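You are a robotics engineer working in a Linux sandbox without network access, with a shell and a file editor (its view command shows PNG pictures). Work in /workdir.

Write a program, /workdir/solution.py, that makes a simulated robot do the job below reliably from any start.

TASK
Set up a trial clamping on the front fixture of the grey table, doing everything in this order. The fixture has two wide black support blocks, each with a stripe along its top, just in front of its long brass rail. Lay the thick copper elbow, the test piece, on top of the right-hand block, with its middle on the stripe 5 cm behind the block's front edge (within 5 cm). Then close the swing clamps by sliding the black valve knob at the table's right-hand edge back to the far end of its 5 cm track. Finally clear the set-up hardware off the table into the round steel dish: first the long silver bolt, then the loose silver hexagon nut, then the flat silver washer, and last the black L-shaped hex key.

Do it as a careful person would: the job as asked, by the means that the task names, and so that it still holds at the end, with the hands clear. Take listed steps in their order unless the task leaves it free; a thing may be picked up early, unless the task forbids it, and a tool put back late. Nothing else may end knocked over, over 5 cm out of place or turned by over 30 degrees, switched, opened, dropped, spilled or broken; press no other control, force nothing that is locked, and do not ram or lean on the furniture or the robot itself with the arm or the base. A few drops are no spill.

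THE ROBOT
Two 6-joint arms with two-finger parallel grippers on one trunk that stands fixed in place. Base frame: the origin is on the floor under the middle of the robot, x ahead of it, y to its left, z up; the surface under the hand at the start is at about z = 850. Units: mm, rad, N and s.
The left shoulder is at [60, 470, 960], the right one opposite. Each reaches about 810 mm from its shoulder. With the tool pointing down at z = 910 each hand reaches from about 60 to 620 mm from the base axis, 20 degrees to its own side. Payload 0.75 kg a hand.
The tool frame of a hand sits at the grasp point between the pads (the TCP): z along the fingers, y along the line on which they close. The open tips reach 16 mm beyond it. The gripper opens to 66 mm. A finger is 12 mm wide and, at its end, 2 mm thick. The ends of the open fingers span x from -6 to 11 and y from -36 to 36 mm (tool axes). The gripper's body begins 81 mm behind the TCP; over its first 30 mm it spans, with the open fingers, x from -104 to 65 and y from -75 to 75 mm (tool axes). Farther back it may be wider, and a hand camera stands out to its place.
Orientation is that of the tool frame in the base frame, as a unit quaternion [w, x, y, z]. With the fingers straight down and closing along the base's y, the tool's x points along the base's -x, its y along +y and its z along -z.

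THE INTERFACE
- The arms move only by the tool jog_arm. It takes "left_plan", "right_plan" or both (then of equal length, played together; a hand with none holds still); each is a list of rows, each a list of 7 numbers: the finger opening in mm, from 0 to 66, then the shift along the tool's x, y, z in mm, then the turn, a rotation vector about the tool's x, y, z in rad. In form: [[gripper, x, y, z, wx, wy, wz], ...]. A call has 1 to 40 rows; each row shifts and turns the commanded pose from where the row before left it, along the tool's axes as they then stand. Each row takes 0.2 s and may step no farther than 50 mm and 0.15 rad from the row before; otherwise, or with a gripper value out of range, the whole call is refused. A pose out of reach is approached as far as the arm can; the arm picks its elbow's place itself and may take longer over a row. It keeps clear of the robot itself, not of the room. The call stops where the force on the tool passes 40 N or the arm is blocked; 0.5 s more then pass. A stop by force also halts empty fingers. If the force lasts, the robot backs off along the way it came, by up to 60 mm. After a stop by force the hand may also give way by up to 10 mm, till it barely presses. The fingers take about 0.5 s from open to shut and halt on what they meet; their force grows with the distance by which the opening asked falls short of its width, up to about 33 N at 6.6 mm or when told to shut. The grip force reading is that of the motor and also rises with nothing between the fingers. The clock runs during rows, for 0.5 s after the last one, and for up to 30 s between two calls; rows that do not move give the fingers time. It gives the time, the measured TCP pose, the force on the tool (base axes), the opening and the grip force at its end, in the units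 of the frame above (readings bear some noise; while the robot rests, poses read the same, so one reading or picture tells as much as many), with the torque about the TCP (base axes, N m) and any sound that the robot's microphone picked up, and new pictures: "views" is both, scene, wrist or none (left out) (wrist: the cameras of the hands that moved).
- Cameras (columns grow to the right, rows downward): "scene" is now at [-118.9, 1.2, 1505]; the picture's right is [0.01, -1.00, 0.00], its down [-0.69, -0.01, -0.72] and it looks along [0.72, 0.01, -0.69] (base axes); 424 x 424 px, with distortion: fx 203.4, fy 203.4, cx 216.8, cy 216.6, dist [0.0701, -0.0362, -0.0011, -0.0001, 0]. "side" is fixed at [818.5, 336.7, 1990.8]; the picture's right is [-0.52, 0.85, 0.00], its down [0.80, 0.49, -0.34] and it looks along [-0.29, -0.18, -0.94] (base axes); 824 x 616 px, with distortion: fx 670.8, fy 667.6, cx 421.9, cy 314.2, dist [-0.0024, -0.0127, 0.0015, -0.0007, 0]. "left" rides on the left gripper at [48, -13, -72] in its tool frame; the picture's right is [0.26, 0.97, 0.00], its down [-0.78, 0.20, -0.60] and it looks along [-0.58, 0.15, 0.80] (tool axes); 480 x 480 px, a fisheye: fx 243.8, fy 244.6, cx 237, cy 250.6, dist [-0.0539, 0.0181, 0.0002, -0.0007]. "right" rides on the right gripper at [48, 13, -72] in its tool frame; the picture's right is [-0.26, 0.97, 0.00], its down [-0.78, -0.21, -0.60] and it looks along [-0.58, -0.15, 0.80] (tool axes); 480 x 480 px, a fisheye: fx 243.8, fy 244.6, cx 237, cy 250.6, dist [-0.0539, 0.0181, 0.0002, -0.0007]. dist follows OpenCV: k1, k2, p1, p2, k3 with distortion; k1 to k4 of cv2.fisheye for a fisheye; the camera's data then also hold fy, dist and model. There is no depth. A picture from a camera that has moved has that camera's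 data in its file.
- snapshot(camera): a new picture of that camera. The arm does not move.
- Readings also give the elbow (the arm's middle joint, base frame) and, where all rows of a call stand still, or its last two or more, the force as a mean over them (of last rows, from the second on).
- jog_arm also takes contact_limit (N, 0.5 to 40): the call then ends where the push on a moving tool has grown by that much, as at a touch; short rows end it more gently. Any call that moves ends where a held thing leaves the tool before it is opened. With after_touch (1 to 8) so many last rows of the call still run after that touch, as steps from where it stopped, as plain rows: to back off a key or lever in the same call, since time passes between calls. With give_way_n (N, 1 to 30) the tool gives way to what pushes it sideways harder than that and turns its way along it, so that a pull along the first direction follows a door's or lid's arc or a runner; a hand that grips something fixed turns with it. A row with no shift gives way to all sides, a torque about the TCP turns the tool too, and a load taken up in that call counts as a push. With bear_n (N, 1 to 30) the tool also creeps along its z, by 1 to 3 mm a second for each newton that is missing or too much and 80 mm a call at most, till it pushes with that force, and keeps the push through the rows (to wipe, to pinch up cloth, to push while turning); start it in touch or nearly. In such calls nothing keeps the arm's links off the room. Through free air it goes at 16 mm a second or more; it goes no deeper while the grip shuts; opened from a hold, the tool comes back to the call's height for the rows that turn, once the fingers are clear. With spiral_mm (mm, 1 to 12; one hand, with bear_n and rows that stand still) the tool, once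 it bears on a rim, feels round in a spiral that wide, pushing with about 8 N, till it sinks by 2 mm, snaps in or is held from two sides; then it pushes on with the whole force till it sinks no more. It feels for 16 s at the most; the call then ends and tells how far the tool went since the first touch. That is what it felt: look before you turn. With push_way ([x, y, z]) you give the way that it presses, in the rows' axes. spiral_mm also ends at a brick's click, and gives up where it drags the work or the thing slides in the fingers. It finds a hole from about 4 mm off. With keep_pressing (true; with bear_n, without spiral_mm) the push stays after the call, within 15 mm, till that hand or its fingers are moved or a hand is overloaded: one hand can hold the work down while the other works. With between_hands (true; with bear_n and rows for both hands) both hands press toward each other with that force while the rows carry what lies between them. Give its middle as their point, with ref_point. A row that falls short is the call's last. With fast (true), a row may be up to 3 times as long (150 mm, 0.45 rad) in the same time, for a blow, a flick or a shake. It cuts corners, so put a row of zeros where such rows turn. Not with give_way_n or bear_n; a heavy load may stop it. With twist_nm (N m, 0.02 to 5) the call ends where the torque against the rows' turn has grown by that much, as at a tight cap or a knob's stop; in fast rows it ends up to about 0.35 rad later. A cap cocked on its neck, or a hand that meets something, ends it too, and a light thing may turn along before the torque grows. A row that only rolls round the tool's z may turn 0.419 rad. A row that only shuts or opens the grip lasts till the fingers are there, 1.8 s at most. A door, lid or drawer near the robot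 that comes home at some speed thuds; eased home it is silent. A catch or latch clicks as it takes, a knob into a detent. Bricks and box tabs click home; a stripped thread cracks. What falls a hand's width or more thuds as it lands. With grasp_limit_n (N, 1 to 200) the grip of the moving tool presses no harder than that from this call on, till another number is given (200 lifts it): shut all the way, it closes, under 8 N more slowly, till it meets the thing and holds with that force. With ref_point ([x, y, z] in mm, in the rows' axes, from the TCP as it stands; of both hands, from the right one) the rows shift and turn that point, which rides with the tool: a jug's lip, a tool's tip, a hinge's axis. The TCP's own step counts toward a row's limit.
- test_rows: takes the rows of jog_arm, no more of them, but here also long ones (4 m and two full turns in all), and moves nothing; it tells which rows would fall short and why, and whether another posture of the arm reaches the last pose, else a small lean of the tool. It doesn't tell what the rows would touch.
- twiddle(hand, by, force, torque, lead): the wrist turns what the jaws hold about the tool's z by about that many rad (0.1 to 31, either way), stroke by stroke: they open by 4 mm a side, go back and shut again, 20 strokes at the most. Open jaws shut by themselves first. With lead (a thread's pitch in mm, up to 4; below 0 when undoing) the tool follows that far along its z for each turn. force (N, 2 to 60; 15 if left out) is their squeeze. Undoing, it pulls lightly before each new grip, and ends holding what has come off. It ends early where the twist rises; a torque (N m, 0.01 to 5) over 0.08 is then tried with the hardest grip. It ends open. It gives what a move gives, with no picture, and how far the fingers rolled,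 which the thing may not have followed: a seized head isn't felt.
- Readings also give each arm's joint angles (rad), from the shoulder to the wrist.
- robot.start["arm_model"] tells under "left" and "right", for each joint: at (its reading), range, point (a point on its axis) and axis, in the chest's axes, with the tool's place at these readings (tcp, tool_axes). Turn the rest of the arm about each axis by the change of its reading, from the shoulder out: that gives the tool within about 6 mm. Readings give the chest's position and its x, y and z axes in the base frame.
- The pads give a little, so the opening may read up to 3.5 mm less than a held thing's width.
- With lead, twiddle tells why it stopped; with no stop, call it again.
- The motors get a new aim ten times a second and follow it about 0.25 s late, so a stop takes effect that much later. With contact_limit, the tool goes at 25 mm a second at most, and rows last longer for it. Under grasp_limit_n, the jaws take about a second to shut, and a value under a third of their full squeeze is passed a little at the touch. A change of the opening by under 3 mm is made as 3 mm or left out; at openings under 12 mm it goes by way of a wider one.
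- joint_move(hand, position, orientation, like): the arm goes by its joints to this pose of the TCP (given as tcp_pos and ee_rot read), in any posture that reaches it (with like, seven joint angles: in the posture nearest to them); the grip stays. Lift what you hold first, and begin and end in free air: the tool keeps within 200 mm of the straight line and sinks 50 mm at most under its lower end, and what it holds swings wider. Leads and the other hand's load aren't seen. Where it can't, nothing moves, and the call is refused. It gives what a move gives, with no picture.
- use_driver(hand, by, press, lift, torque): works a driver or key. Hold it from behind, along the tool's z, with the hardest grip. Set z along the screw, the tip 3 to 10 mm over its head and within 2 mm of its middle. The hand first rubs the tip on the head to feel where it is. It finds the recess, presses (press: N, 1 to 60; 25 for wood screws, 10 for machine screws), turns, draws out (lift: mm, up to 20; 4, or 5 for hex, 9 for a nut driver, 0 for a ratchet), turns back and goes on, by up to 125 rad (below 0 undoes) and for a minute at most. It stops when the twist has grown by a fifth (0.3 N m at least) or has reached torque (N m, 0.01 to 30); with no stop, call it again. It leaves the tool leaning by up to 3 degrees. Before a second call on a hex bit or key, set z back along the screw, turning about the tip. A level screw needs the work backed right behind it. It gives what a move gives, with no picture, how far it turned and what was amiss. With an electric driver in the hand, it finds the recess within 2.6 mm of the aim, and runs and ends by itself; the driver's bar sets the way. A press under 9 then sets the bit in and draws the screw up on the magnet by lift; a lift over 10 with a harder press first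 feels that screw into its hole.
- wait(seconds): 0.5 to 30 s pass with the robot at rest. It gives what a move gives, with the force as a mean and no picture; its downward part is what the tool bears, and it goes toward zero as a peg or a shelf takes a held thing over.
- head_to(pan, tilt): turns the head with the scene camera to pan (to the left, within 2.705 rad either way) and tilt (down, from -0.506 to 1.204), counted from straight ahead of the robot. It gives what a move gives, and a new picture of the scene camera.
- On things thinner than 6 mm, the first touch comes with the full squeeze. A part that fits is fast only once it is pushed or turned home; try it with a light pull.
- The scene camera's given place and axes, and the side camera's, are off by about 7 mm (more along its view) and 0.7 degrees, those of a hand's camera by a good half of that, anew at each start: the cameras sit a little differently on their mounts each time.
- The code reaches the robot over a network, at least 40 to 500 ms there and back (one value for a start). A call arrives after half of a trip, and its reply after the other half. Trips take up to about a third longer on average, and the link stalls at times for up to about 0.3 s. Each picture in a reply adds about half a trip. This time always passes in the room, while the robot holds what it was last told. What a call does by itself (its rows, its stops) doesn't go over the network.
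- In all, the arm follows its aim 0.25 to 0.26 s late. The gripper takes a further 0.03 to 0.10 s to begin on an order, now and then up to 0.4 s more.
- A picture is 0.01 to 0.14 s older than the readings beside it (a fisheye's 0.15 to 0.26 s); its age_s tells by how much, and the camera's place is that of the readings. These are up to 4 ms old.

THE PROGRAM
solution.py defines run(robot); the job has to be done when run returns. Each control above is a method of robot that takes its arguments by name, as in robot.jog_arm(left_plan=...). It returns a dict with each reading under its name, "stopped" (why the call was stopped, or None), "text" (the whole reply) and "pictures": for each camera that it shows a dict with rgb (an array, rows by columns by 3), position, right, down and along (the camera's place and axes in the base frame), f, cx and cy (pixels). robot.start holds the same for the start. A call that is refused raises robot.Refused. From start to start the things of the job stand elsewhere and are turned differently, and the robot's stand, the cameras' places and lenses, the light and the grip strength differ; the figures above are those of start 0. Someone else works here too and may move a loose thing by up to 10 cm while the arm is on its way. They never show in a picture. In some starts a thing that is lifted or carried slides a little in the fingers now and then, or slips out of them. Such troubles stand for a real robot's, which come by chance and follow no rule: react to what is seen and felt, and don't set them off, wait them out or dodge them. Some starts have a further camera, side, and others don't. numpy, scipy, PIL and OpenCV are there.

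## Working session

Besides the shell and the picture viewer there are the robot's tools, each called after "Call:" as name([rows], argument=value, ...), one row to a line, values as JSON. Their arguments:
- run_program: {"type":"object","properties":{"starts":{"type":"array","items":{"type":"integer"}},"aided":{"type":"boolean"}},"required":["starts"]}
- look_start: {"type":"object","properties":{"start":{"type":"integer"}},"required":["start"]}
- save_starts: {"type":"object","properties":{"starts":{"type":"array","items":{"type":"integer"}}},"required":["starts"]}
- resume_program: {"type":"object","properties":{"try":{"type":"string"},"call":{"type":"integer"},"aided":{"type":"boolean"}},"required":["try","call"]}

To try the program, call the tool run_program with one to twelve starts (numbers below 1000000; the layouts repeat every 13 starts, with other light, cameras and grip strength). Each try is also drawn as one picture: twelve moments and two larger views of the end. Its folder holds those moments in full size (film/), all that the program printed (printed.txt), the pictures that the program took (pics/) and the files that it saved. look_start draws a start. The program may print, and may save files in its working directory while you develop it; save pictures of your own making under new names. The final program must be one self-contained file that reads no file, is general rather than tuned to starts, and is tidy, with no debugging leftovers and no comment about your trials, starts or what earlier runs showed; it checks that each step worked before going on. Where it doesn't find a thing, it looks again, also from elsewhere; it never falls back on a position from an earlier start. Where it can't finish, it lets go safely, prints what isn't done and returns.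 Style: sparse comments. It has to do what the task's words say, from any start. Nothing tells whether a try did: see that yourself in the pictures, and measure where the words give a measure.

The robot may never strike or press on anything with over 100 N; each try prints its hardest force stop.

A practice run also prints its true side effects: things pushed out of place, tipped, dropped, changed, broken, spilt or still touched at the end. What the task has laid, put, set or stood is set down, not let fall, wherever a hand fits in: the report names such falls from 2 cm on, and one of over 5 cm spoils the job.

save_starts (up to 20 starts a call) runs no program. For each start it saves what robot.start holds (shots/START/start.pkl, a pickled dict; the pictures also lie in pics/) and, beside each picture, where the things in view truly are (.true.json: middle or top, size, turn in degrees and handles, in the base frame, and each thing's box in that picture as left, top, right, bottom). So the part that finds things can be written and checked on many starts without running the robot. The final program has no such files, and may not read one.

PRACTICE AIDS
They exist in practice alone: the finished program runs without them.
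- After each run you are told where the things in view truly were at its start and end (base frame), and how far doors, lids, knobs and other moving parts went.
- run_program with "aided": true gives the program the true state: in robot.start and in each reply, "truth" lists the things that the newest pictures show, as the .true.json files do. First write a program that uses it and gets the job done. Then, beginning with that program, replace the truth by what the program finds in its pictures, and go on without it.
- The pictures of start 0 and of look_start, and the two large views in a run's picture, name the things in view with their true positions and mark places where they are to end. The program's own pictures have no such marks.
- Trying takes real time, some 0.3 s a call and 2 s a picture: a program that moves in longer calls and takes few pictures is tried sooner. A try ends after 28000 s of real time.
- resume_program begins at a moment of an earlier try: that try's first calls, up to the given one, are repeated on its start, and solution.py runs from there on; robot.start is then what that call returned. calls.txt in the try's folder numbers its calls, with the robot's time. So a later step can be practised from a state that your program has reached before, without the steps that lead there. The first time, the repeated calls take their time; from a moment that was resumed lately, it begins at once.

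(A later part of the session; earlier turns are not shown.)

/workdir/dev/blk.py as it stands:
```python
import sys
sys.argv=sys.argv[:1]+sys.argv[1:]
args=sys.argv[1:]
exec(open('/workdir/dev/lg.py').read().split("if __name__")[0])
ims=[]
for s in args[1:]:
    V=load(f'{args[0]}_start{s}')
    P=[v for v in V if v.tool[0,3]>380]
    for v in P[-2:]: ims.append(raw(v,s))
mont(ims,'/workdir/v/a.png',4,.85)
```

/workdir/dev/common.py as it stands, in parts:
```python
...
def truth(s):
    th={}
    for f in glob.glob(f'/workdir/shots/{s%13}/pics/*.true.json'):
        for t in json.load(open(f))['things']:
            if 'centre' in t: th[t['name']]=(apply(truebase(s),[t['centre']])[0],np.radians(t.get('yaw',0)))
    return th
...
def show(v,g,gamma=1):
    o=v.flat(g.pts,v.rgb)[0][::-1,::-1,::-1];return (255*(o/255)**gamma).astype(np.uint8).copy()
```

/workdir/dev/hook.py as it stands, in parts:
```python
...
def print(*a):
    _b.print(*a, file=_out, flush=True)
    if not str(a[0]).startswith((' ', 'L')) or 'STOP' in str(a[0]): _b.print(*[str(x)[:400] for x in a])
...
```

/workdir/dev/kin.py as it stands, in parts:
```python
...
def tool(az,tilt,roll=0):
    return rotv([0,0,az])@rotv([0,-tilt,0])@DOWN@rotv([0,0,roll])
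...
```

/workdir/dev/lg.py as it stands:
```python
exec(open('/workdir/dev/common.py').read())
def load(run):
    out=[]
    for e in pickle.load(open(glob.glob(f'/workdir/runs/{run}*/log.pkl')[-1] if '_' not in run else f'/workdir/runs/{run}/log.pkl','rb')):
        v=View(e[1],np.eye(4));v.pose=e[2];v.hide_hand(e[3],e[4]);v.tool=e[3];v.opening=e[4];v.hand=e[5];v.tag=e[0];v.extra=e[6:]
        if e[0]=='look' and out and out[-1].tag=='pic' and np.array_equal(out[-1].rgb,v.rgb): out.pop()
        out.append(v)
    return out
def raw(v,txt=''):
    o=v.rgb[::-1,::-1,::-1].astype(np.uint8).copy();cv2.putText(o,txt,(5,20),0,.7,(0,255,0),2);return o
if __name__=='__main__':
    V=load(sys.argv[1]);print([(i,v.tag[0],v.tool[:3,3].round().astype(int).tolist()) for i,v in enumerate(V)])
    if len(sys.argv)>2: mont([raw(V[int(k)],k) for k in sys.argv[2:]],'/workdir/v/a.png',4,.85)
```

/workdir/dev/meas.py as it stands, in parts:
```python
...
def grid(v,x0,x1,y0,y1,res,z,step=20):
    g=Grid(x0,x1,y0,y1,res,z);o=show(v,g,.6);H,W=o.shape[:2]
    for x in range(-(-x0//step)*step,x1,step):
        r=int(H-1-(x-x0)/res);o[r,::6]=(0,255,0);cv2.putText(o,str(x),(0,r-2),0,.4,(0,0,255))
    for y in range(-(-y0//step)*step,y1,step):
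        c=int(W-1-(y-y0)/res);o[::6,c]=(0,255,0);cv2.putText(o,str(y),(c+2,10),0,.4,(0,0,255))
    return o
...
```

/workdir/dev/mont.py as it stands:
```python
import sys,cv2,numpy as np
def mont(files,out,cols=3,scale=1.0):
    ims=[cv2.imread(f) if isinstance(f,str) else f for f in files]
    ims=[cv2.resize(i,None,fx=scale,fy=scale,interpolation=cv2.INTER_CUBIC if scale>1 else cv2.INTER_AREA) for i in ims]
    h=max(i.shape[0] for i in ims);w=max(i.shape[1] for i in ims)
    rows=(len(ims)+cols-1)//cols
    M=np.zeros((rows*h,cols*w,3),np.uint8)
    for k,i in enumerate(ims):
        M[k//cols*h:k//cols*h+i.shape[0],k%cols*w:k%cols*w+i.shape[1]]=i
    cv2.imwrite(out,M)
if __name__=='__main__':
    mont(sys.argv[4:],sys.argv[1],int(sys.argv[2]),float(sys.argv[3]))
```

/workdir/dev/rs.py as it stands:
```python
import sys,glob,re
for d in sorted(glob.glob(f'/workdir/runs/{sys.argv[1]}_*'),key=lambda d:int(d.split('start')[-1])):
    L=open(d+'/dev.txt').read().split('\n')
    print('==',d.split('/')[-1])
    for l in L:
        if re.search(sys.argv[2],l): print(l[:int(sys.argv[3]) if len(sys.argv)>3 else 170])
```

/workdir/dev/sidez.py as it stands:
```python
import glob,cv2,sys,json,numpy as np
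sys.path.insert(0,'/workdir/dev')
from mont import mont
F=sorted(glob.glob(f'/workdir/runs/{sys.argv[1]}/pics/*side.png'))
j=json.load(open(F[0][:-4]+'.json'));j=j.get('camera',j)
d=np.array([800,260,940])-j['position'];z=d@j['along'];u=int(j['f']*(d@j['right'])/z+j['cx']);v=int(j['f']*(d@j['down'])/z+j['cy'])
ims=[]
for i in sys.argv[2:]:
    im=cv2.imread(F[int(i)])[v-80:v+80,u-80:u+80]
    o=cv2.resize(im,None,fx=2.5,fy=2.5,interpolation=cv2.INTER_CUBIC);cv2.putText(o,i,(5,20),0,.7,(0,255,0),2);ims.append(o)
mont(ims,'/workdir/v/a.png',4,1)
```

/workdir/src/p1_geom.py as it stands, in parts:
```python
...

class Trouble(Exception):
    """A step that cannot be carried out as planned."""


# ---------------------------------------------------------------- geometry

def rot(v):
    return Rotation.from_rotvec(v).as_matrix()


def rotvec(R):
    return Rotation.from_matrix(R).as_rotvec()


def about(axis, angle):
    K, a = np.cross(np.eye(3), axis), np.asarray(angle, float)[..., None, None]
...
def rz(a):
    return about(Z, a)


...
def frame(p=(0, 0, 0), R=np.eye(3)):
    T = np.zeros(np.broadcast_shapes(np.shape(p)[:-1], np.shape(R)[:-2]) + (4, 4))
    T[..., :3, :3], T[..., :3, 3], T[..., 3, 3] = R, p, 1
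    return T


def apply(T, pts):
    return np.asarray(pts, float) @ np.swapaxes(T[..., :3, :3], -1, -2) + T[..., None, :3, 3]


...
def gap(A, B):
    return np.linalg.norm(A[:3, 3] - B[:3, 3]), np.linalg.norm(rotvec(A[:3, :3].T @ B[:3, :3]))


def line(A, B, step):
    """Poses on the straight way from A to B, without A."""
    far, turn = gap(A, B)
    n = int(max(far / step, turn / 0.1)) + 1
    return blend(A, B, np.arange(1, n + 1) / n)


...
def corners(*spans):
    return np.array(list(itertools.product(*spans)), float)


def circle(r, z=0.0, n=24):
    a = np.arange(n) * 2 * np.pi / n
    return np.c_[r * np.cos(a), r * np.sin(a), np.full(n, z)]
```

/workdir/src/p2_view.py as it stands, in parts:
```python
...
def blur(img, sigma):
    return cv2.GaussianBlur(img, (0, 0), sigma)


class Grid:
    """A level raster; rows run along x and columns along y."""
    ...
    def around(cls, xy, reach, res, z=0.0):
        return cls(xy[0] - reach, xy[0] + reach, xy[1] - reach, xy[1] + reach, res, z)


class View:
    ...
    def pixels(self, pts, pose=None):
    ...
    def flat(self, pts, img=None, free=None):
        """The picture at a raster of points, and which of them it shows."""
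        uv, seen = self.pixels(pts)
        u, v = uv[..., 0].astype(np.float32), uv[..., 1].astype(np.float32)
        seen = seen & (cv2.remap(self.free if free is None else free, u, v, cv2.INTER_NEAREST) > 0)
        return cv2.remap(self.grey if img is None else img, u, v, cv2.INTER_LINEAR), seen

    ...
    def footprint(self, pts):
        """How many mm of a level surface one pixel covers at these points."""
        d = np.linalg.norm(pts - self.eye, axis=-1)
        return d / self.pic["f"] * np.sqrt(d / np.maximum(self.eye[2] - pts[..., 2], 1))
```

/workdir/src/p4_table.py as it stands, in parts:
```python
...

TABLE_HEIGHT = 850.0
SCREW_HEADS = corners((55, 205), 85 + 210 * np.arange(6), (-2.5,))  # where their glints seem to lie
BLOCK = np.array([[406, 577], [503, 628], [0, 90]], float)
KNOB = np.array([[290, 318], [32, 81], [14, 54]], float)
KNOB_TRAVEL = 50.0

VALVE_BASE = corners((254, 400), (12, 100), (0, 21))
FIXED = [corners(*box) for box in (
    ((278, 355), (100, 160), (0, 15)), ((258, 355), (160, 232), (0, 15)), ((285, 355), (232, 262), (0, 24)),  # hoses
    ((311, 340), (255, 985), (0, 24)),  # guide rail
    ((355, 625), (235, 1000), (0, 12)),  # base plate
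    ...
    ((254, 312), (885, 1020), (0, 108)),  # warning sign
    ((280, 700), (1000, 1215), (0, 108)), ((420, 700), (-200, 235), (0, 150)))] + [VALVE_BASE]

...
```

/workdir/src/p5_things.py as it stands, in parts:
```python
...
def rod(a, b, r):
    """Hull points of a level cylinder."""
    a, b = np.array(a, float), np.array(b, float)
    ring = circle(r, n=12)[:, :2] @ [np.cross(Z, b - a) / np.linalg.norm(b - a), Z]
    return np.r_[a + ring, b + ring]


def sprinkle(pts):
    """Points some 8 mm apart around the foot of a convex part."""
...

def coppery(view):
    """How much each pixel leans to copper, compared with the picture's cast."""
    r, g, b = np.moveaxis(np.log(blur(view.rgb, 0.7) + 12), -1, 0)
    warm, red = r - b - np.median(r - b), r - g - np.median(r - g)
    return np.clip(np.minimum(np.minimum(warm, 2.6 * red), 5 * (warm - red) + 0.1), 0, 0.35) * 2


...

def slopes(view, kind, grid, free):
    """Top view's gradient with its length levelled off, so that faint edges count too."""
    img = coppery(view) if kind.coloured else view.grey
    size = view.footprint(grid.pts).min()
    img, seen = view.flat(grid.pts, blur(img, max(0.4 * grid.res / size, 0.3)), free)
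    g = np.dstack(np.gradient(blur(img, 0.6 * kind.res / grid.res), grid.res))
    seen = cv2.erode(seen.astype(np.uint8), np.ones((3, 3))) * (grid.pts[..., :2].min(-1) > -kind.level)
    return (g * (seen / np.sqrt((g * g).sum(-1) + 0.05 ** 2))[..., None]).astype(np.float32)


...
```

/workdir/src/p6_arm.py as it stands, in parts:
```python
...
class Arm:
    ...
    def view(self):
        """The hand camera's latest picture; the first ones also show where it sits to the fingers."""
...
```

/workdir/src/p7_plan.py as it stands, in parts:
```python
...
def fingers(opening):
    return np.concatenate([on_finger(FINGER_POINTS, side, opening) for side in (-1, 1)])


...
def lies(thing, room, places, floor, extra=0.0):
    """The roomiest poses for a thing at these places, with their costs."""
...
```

View /workdir/v/a.png

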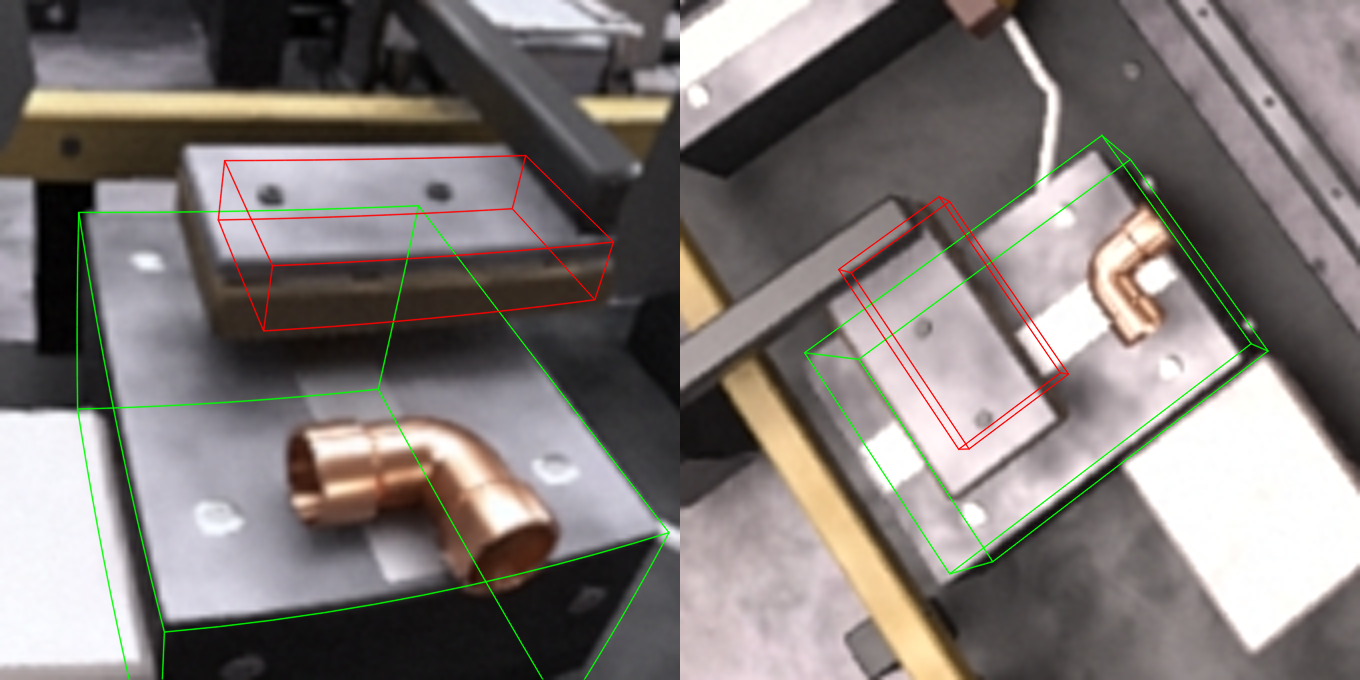

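```bash
cd /workdir && python dev/rs.py 008 'feel|shut|STOP|trying' 330 | sed -e 's/the force on the tool passed its limit at 40 N (the readings are from after the stop); the commanded pose is now the measured one//' | cut -c1-150 | awk '/== 008_start3/,/== 008_start6/' | grep -v "^==" | head -75
```

```text
  feel None [-0.6  0.5  0.4] at [178.6 647.5  20.1] lean 29 F [1.5, 4.3, 5.4]
  shut 23.6 at [177.8 647.8  20.1]
  feel -9.4 [1.1 0.3 9.4] at [435.9 562.7 111. ] lean 34 F [23.9, 15.8, 3.9]
  feel 46.8 [46.8 -1.3  0.1] at [279.5  56.5  50.3] lean 32 F [-30.1, 13.5, 3.8]
  feel -0.8 [1.9 0.6 0.8] at [103.4 141.9  16.2] lean 6 F [4.1, 4.0, 24.0]
  STOP left [104.2 142.6  17.2] stopped in row 1 (left hand):  [-6.1, 2.7, -1.4]
  shut 20.9 at [104.2 142.6  17.2]
bolt: the fingers missed it; trying again
  feel -0.8 [1.6 0.4 0.8] at [104.7 140.9  16.2] lean 6 F [2.5, 5.7, 28.7]
  STOP left [105.  141.   17.1] stopped in row 1 (left hand):  [-7.0, 1.7, -1.2]
  shut 14.4 at [105.  141.   17.1]
bolt: the fingers missed it; trying again
  feel -1.1 [1.4 0.6 1.1] at [105.4 140.9  16.2] lean 6 F [0.0, 2.1, 29.5]
  STOP left [108.1 141.1  17.5] stopped in row 1 (left hand):  [-3.2, 1.7, 1.9]
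  shut 17.4 at [108.1 141.1  17.5]
bolt: the fingers missed it; trying again
  feel -0.7 [ 1.4 -0.4  0.7] at [106.2 140.9  16.2] lean 6 F [2.0, 1.8, 25.3]
  shut 8.4 at [107.1 140.4  16.9]
  feel 3.6 [ 4.1  1.5 -3.6] at [ 67.7 315.7  31.1] lean 1 F [0.9, -0.8, 38.9]
  feel -0.1 [ 0.3 -1.1  0.1] at [195.4 176.2  16.7] lean 6 F [0.3, -0.4, 18.3]
  shut 15.4 at [196.2 173.3  16.7]
  feel 0.7 [ 1.3  0.1 -0.7] at [106.2 348.   28.7] lean 6 F [-2.9, -0.6, 18.6]
  feel 5.5 [ 1.   0.  -5.5] at [182.4 548.2  16.2] lean 11 F [3.7, 3.2, 11.5]
  shut 22.3 at [186.1 545.8  10.3]
  feel 1.1 [ 1.2  1.4 -1.1] at [ 22.4 343.4  28.2] lean 11 F [2.2, 0.3, 28.2]
  feel 5.5 [ 0.1 -0.5 -5.5] at [118.7 525.2  16. ] lean 0 F [0.8, 0.8, 18.8]
  STOP left [116.3 524.3  11. ] stopped in row 1 (left hand):  [0.2, -1.6, 0.7]
  shut 9.4 at [116.3 524.3  11. ]
  feel 2.2 [ 1.8  1.  -2.2] at [ 64.6 392.4  28. ] lean 0 F [-1.7, -3.3, 32.4]
  feel None [-0.1  1.3 -0.8] at [141.5 628.7  19.6] lean 40 F [1.7, -1.5, 6.0]
  shut 23.8 at [141.7 630.3  18.8]
  feel -11.5 [ 1.8  0.9 11.5] at [434.5 563.9 110.2] lean 46 F [4.8, -0.2, 6.1]
  feel 46.7 [46.7  1.6  1.7] at [279.5  56.5  50.3] lean 32 F [-25.1, -13.3, -0.9]
  feel -2.8 [1.  2.3 2.8] at [149.9  82.5  17.5] lean 17 F [1.7, 2.7, 6.0]
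  shut 8.5 at [150.4  84.4  19. ]
  feel -4.1 [-0.2  0.8  4.1] at [184.7 238.7  29.5] lean 17 F [-11.0, -12.5, 0.9]
  feel -1.7 [-0.1 -0.2  1.7] at [148.9  26.6  16.2] lean 11 F [1.3, 0.1, 15.1]
  shut 15.5 at [149.   26.6  17.9]
  feel -10.3 [-1.   0.9 10.3] at [207.6 283.1  28.7] lean 28 F [-17.7, -18.9, -0.5]
  feel -0.3 [-0.6  0.5  0.3] at [120.8 439.2  16. ] lean 0 F [3.9, -3.3, 16.3]
  STOP left [120.5 439.2  16.2] stopped in row 1 (left hand):  [-4.8, 2.7, -1.6]
  shut 29.2 at [120.5 439.2  16.2]
washer: the fingers missed it; trying again
  feel 0.2 [-0.1 -0.4 -0.2] at [120.8 439.9  16. ] lean 0 F [3.2, -1.9, 14.9]
  shut 22.5 at [121.8 439.3  16. ]
  feel -8.9 [ 2.2 -2.2  8.9] at [137.4 249.9  34. ] lean 23 F [-14.1, 17.7, -0.9]
  feel -0.4 [ 0.7 -0.5  0.4] at [ 43.7 460.8  17.2] lean 11 F [0.7, -2.1, 17.8]
  shut 5.0 at [ 44.7 459.8  17.7]
  feel -16.9 [ 1.7 -1.7 16.9] at [144.6 300.1  30.3] lean 14 F [-14.6, 17.3, -0.9]
  feel None [ 0.   1.  -0.6] at [119.4 599.3  19.6] lean 40 F [3.0, -3.5, 5.5]
  shut 23.2 at [119.5 600.6  18.7]
  STOP left [426.5 546.3 122.8] stopped in row 3 (left hand):  [-25.1, 8.9, -7.2]
copper elbow: the left arm was stopped; trying again
  STOP left [427.7 546.8 129.1] stopped in row 3 (left hand):  [-25.7, 8.8, -6.9]
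copper elbow: the left arm was stopped; trying again
  feel -3.0 [ 0.3 -1.7  3. ] at [428.2 546.6 109.9] lean 46 F [32.2, -12.4, 3.0]
  feel 47.0 [47.   1.1  2. ] at [279.5  56.5  50.3] lean 32 F [-31.7, -10.5, 4.6]
  STOP right [327.   57.8  52.7] stopped in row 3 (right hand):  [-0.8, 0.2, 0.0]
  feel 47.5 [47.5  1.3  2.4] at [279.5  56.5  50.3] lean 32 F [-0.8, 0.2, 0.0]
  feel -0.9 [ 0.8 -0.2  0.9] at [107.1  59.6  17.2] lean 11 F [-0.6, -0.8, 16.3]
  STOP right [106.1  59.3  17.9] stopped in row 1 (right hand):  [1.5, 1.4, -0.4]
  shut 13.6 at [106.1  59.3  17.9]
  feel -4.4 [ 0.9 -0.3  4.4] at [179.7 226.   29.2] lean 11 F [1.4, 1.5, 7.3]
  feel -0.9 [-0.2  1.   0.9] at [ 97.5 143.1  17.2] lean 11 F [1.4, 4.8, 17.6]
  shut 15.4 at [ 98.3 143.9  18.1]
  feel -10.5 [ 0.5  1.9 10.5] at [228.6 259.5  31.4] lean 21 F [-19.7, -19.4, 0.1]
  feel -0.4 [ 0.6 -0.7  0.4] at [128.  405.2  16.2] lean 6 F [13.6, -12.6, 17.7]
  shut 22.4 at [129.7 406.6  16.8]
  STOP left [140.8 259.8  47.8] stopped in row 4 (left hand):  [-2.5, 4.4, -1.5]
washer: the left arm was stopped; trying again
  STOP left [142.2 260.5  41.9] stopped in row 2 (left hand):  [-1.0, 0.7, -1.1]
  feel -8.5 [0.1 1.3 8.5] at [142.1 259.2  33.4] lean 20 F [-1.0, 0.7, -1.1]
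  feel -0.9 [-0.1 -0.9  0.9] at [ 40.7 437.1  17.5] lean 17 F [-2.6, -1.3, 16.3]
  shut 4.8 at [ 41.3 435.8  18.4]
hex key: it slipped out of the fingers; trying again
```

```bash
cd /workdir && cat > dev/ov.py <<'EOF'
exec(open('/workdir/dev/lg.py').read().split("if __name__")[0])
V=load(sys.argv[1]);boxes=eval(sys.argv[2]);at=np.array(eval(sys.argv[3]),float);r=int(sys.argv[4]);k=530/(2*r)
ims=[]
for i in sys.argv[5:]:
    v=V[int(i)];u,w=np.clip(v.pixels(at)[0].astype(int),r,480-r)
    o=cv2.resize((255*(v.rgb[w-r:w+r,u-r:u+r,::-1]/255)**.6).astype(np.uint8),None,fx=k,fy=k,interpolation=cv2.INTER_CUBIC)
    for box in boxes:
        c=corners(*box)
        for a in range(8):
            for b in range(a):
                if (c[a]!=c[b]).sum()==1:
                    uv=(v.pixels(np.linspace(c[a],c[b],12))[0]-[u-r,w-r]+.5)*k-.5
                    cv2.polylines(o,[np.round(uv*16).astype(np.int32)],False,(0,255,0),1,cv2.LINE_AA,4)
    ims.append(o[::-1,::-1])
mont(ims,'/workdir/v/a.png',3,1)
EOF
python dev/ov.py 008_start1 "[((257,398),(14,99),(0,13)),((270,385),(17,27),(13,20)),((270,385),(86,96),(13,20))]" "(275,58,10)" 110 38 31 5
python - <<'EOF'
exec(open('/workdir/dev/common.py').read())
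names={}
for s in range(13):
    for n,(c,y) in truth(s).items(): names.setdefault(n,[]).append((s,c.round().astype(int).tolist()[:2],int(np.degrees(y))))
for n,v in names.items():
    if n in('marker pen',) or n not in ('copper elbow','bolt','nut','washer','hex key','screw dish','screw','clamp slide valve'): print(n,v)
    elif n not in('screw','clamp slide valve'): print(n,[x[1] for x in v])
EOF
```

```text
copper elbow [[42, 663], [223, 554], [219, 625], [195, 644], [159, 633], [114, 617], [59, 594], [169, 537], [61, 700], [19, 701], [107, 560], [149, 668], [84, 655]]
bolt [[36, 89], [67, 130], [113, 105], [104, 141], [145, 85], [110, 55], [12, 151], [177, 113], [144, 200], [118, 100], [58, 53], [81, 175], [165, 128]]
screw dish [[109, 360], [180, 212], [93, 341], [61, 356], [171, 273], [187, 265], [110, 384], [139, 236], [97, 440], [133, 323], [93, 278], [192, 309], [126, 294]]
nut [[186, 235], [242, 64], [155, 186], [194, 176], [144, 28], [98, 143], [74, 269], [186, 19], [175, 123], [175, 174], [125, 179], [165, 48], [120, 158]]
washer [[47, 485], [184, 384], [238, 474], [180, 552], [117, 438], [124, 405], [233, 504], [99, 349], [127, 532], [167, 569], [251, 415], [207, 453], [219, 499]]
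hex key [[132, 519], [230, 364], [35, 505], [104, 523], [36, 443], [49, 419], [152, 565], [101, 423], [102, 603], [67, 443], [158, 447], [68, 581], [65, 417]]
marker pen [(10, [126, 940], -90)]
```

View /workdir/v/a.png

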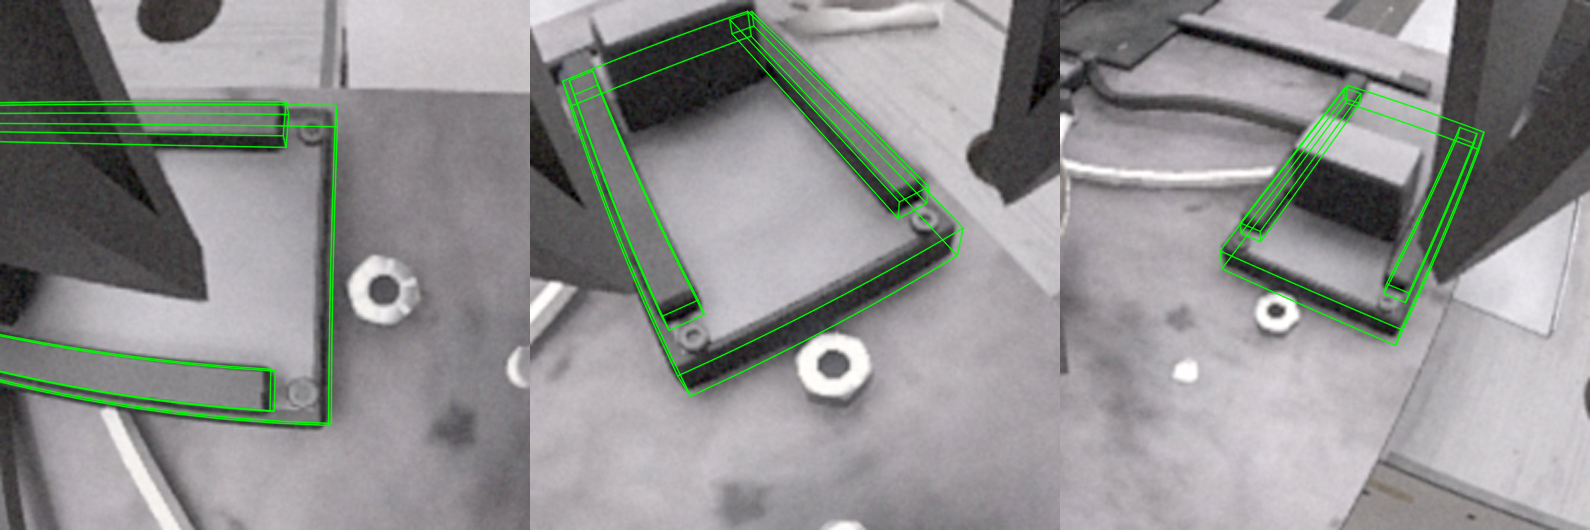

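```bash
cd /workdir && python - <<'EOF'
exec(open('/workdir/dev/lg.py').read().split("if __name__")[0])
V=load('008_start1')
ims=[raw(V[i],str(i)) for i in (4,10,1,7)]
mont(ims,'v/a.png',4,.85)
EOF
```

```text
(no output)
```

View /workdir/v/a.png

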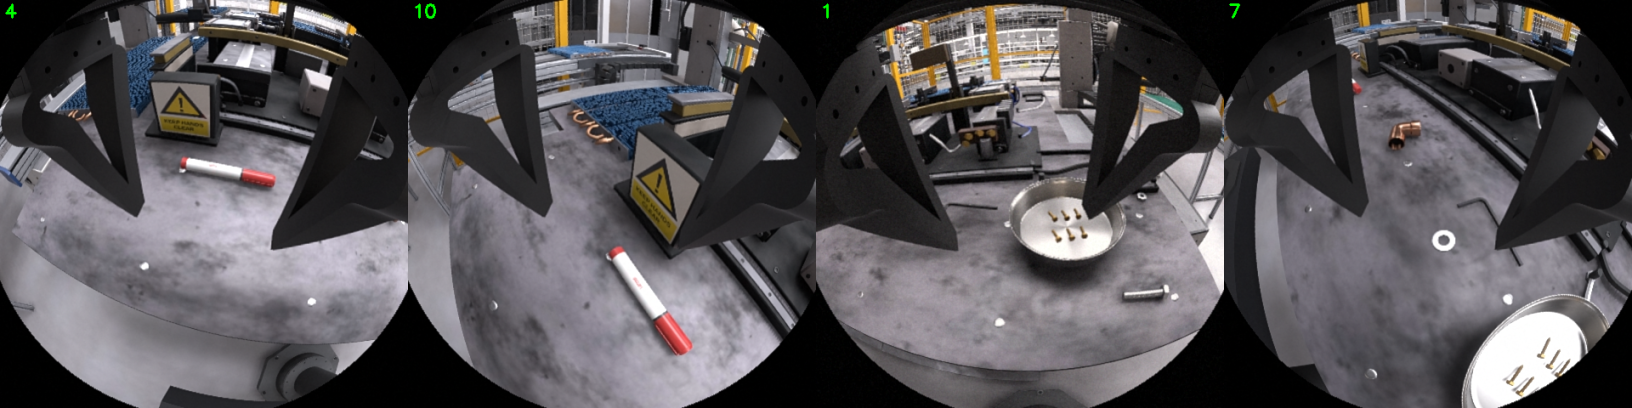

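```bash
cd /workdir && python - <<'EOF'
exec(open('/workdir/dev/lg.py').read().split("if __name__")[0])
for f in glob.glob('/workdir/shots/10/pics/*.true.json'):
    for t in json.load(open(f))['things']:
        if 'pen' in t['name']: print(t)
V=load('008_start1')
g=Grid(140,260,790,970,.3,9)
ims=[]
for i in (4,10):
    o=show(V[i],g)
    for y in range(800,970,20): cv2.line(o,(int((970-y)/.3),0),(int((970-y)/.3),12),(0,255,0)); cv2.putText(o,str(y),(int((970-y)/.3)-12,25),0,.4,(0,255,0))
    ims.append(o)
    r,gr,b=np.moveaxis(np.log(blur(V[i].rgb,.7)+12),-1,0);red=r-gr-np.median(r-gr);print(np.percentile(V[i].flat(g.pts,red)[0],[50,90,97,99,100]).round(2).tolist())
v=V[21];r,gr,b=np.moveaxis(np.log(blur(v.rgb,.7)+12),-1,0);red=r-gr-np.median(r-gr);print('elbow',np.percentile(v.flat(Grid.around((149,494),25,1,12).pts,red)[0],[50,90,97,99,100]).round(2).tolist())
top=np.hstack(ims)
rows=[]
for s in (3,11):
    V=load(f'008_start{s}');ims=[]
    for a,b in zip(V,V[1:]):
        if a.tag=='look' and b.tag=='look' and a.extra[2] is not None and b.extra[2] is None and np.linalg.norm(a.tool[:2,3]-b.tool[:2,3])<60 and np.linalg.norm(b.tool[:2,3]-b.extra[3])<70:
            ims.append(show(b,Grid.around(b.extra[3],70,.5,15)))
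    rows.append(np.hstack(ims))
W=max(x.shape[1] for x in [top]+rows)
cv2.imwrite('v/a.png',np.vstack([np.pad(x,((0,0),(0,W-x.shape[1]),(0,0))) for x in [top]+rows]))
EOF
```

```text
{'name': 'marker pen', 'centre': [423.0, 235.0, 859.0], 'size': [135.0, 20.0, 18.0], 'yaw': -90.0, 'tilt': 0, 'foot_top_z': [850.0, 868.0], 'box': [630, 233, 703, 255]}
{'name': 'marker pen', 'centre': [423.0, 235.0, 859.0], 'size': [135.0, 20.0, 18.0], 'yaw': -90.0, 'tilt': 0, 'foot_top_z': [850.0, 868.0], 'box': [97, 251, 136, 263]}
{'name': 'marker pen', 'centre': [423.0, 235.0, 859.0], 'size': [135.0, 20.0, 18.0], 'yaw': -90.0, 'tilt': 0, 'foot_top_z': [850.0, 868.0]}
{'name': 'marker pen', 'centre': [423.0, 235.0, 859.0], 'size': [135.0, 20.0, 18.0], 'yaw': -90.0, 'tilt': 0, 'foot_top_z': [850.0, 868.0], 'box': [46, 104, 130, 159]}
[0.01, 0.02, 0.66, 0.94, 1.06]
[0.01, 0.02, 0.7, 0.98, 1.13]
elbow [0.27, 0.36, 0.47, 0.55, 0.57]
```

View /workdir/v/a.png

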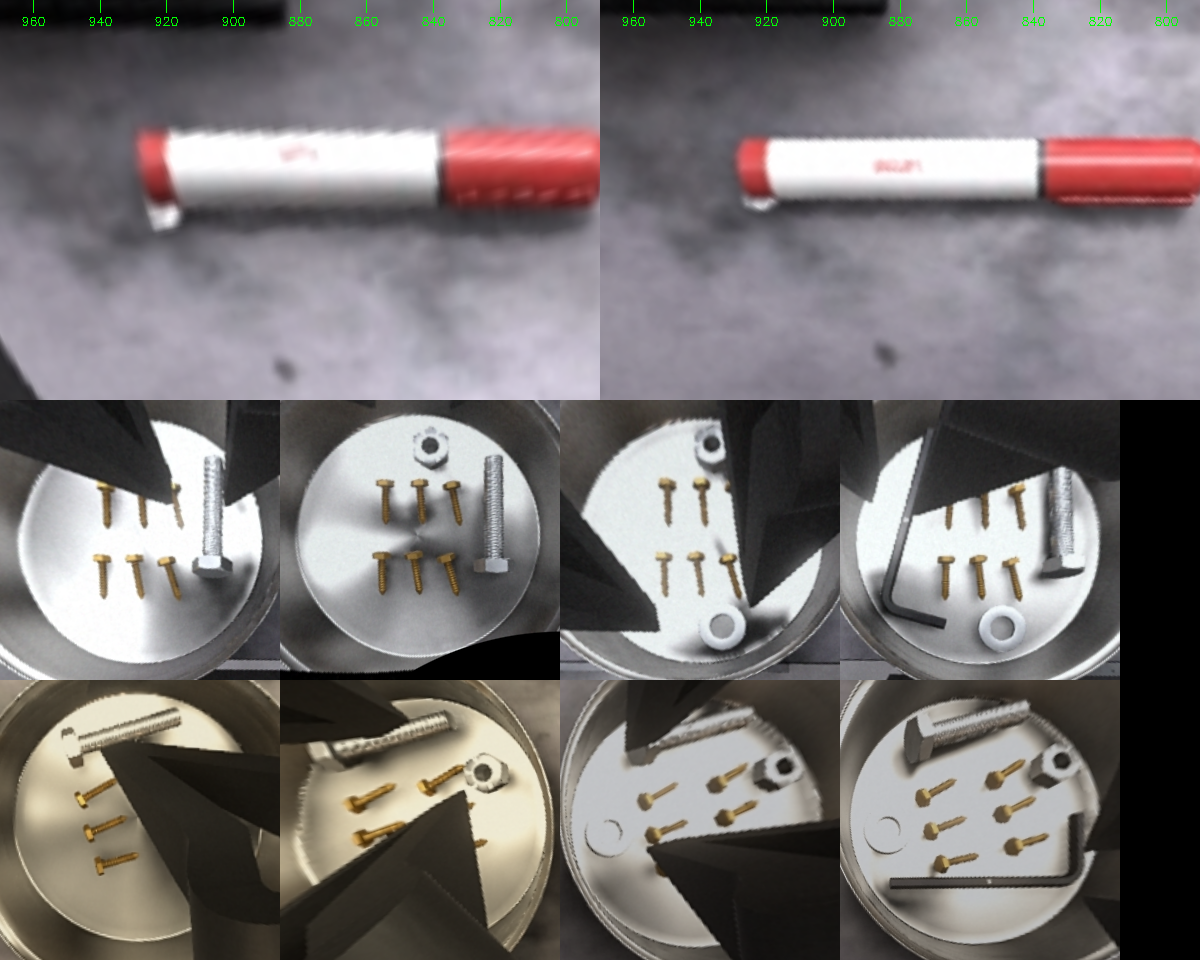

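```bash
cd /workdir && cp -r src src_v1
python - <<'EOF'
import re
def sub(f,a,b,n=1):
    s=open(f).read(); assert s.count(a)>=1,(f,a); open(f,'w').write(s.replace(a,b) if n==0 else s.replace(a,b,n))
# ---- p1
sub('src/p1_geom.py','''class Trouble(Exception):
    """A step that cannot be carried out as planned."""
''','''class Trouble(Exception):
    """A step that cannot be carried out."""


class Missing(Trouble):
    """A thing that shows nowhere."""


class Mishap(Trouble):
    """A miss or a bump, after which the step can be tried again."""


class Slip(Mishap):
    """The load has left the fingers."""
''')
# ---- p4
sub('src/p4_table.py','''TABLE_HEIGHT = 850.0
''','''TABLE_HEIGHT, PLATE_HEIGHT, BLOCK_HEIGHT = 850.0, 12.0, 90.0
''')
sub('src/p4_table.py','''KNOB_TRAVEL = 50.0

VALVE_BASE = corners((254, 400), (12, 100), (0, 21))
FIXED = [corners(*box) for box in (
''','''KNOB_TRAVEL = 50.0
PAD_FRONT = 485.0  # the closing clamp comes down behind this x

FIXED = [corners(*box) for box in (
    ((257, 400), (13, 99), (0, 13)), ((270, 400), (16, 97), (0, 21)),  # valve
''')
sub('src/p4_table.py','(0, 150)))] + [VALVE_BASE]','(0, 150)))]')
# ---- p5
s=open('src/p5_things.py').read()
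a=s.index('def coppery'); b=s.index('def slopes')
s=s[:a]+'''def brightness(view):
    return view.grey


def tints(view):
    """How far red exceeds blue and green in each pixel, beyond the picture's cast."""
    r, g, b = np.moveaxis(np.log(blur(view.rgb, 0.7) + 12), -1, 0)
    return r - b - np.median(r - b), r - g - np.median(r - g)


def coppery(view):
    warm, red = tints(view)
    return np.clip(np.minimum(np.minimum(warm, 2.6 * red), 5 * (warm - red) + 0.1), 0, 0.35) * 2


def reddish(view):
    warm, red = tints(view)
    return np.clip(np.minimum(red - 0.35, 2 * (1.25 * red - warm)), 0, 0.3) * 2


class Kind:
    """How a thing looks (convex parts with their shade, painted in order) and how it is gripped.

    A grip is x, y, heading of the hand, its greatest lean and a cost, in the thing's own frame.
    """

    def __init__(self, name, parts, level, period, res, enough, grips=(), width=0, channel=brightness, flips=(1,),
                 solid=None):
        self.name, self.parts, self.level, self.period = name, parts, level, period
        self.res, self.enough, self.channel, self.flips = res, enough, channel, flips
        self.grips, self.width = np.array(grips, float), width
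        self.solid = solid or [p for p, shade in parts if shade]
        body = np.concatenate(self.solid)
        self.radius, self.height = np.hypot(*body.T[:2]).max(), body[:, 2].max()
        self.foot = np.concatenate([sprinkle(p) for p in self.solid])


BEND = rod((7, -7, 12.5), (7.5, -6.5, 12.5), 11)
ELBOW = Kind("copper elbow",
             [(rod((11.5, 8, 12.5), (11.5, 24, 12.5), 12.5), 1), (rod((-8, -11.5, 12.5), (-24, -11.5, 12.5), 12.5), 1),
              (np.r_[rod((11.5, 8, 12.5), (11.5, 2, 12.5), 11), BEND], 1),
              (np.r_[rod((-8, -11.5, 12.5), (-2, -11.5, 12.5), 11), BEND], 1)],
             level=12.5, period=2 * np.pi, res=2.0, enough=0.5, width=25, channel=coppery,
             grips=[(11.5, 17, -np.pi / 2, 0.8, 0), (-17, -11.5, 0, 0.8, 0),
                    (11.5, 17, np.pi / 2, 0.5, 0), (-17, -11.5, np.pi, 0.5, 0)])
BOLT = Kind("bolt", [(rod((-22, 0, 8.5), (29, 0, 8.5), 3.7), 1), (corners((-29, -22), (-5.5, 5.5), (16.5,)), 1)],
            level=8.5, period=2 * np.pi, res=1.5, enough=0.6, width=10,
            grips=[(x, 0, a, lean, ((x + 3) / 14) ** 2) for x in (-3, 6, 15) for a, lean in ((0, 0.4), (np.pi, 0.6))],
            solid=[rod((-22, 0, 8.5), (29, 0, 8.5), 5), corners((-29, -22), (-10, 10), (17,))])
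NUT = Kind("nut", [(circle(9.3, 8, 6), 1), (circle(4.2, 8), 0)],
           level=8, period=np.pi / 3, res=1.0, enough=0.7, width=17,
           grips=[(0, 0, i * np.pi / 15, 0.5, (0, 1.5, 3, 3, 1.5)[i % 5]) for i in range(30)])
WASHER = Kind("washer", [(circle(12, 2.5), 1), (circle(6.3, 2.5), 0)],
              level=2.5, period=0, res=1.0, enough=0.6, width=24,
              grips=[(0, 0, a, 0.3, 0) for a in np.arange(16) * np.pi / 8])
KEY = Kind("hex key", [(rod((-48, -15, 2.7), (40, -15, 2.7), 2.9), -1), (rod((39, -15, 2.7), (45, -9, 2.7), 2.9), -1),
                       (rod((45, -10, 2.7), (45, 18, 2.7), 2.9), -1)],
           level=2.7, period=2 * np.pi, res=1.75, enough=0.6, width=6, flips=(1, -1),
           grips=[(x, -15, a, 0.5, ((x - 10) / 14) ** 2) for x in (10, -4, 24, -18) for a in (0, np.pi)])
PEN = Kind("marker pen", [(rod((-67, 0, 9), (-20, 0, 9), 9), 1), (rod((59, 0, 9), (67, 0, 9), 8), 1)],
           level=9, period=2 * np.pi, res=2.5, enough=0.5, channel=reddish, solid=[rod((-69, 0, 9), (69, 0, 9), 11)])
WANTED = (ELBOW, WASHER, NUT, BOLT, KEY)


class Sighting:
    def __init__(self, kind, xy, yaw, flip, score=0.0, blur_mm=9.0, floor=0.0):
        self.kind, self.xy, self.yaw, self.flip = kind, np.array(xy, float), yaw, flip
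        self.score, self.blur_mm, self.floor = score, blur_mm, floor
        self.pose = frame(np.r_[self.xy, floor], rz(yaw))
        self.foot = kind.foot * [1, flip, 1]

    def near(self, other):
        turn = abs(self.yaw - other.yaw) % (self.kind.period or 0.1)
        return (gap(self.pose, other.pose)[0] < 8 and self.flip == other.flip
                and min(turn, abs(self.kind.period - turn)) < 0.35)

    def parts(self, pose=None):
        """Its convex parts, filled down to where it lies."""
        parts = [p * [1, self.flip, 1] for p in self.kind.solid]
        return [apply(self.pose if pose is None else pose, np.r_[p, p * [1, 1, 0]]) for p in parts]


'''+s[b:]
s=s.replace('''    img = coppery(view) if kind.coloured else view.grey
    size = view.footprint(grid.pts).min()
    img, seen = view.flat(grid.pts, blur(img, max(0.4 * grid.res / size, 0.3)), free)''','''    size = view.footprint(grid.pts).min()
    img, seen = view.flat(grid.pts, blur(kind.channel(view), max(0.4 * grid.res / size, 0.3)), free)''')
open('src/p5_things.py','w').write(s)
EOF
```

```text
(no output)
```

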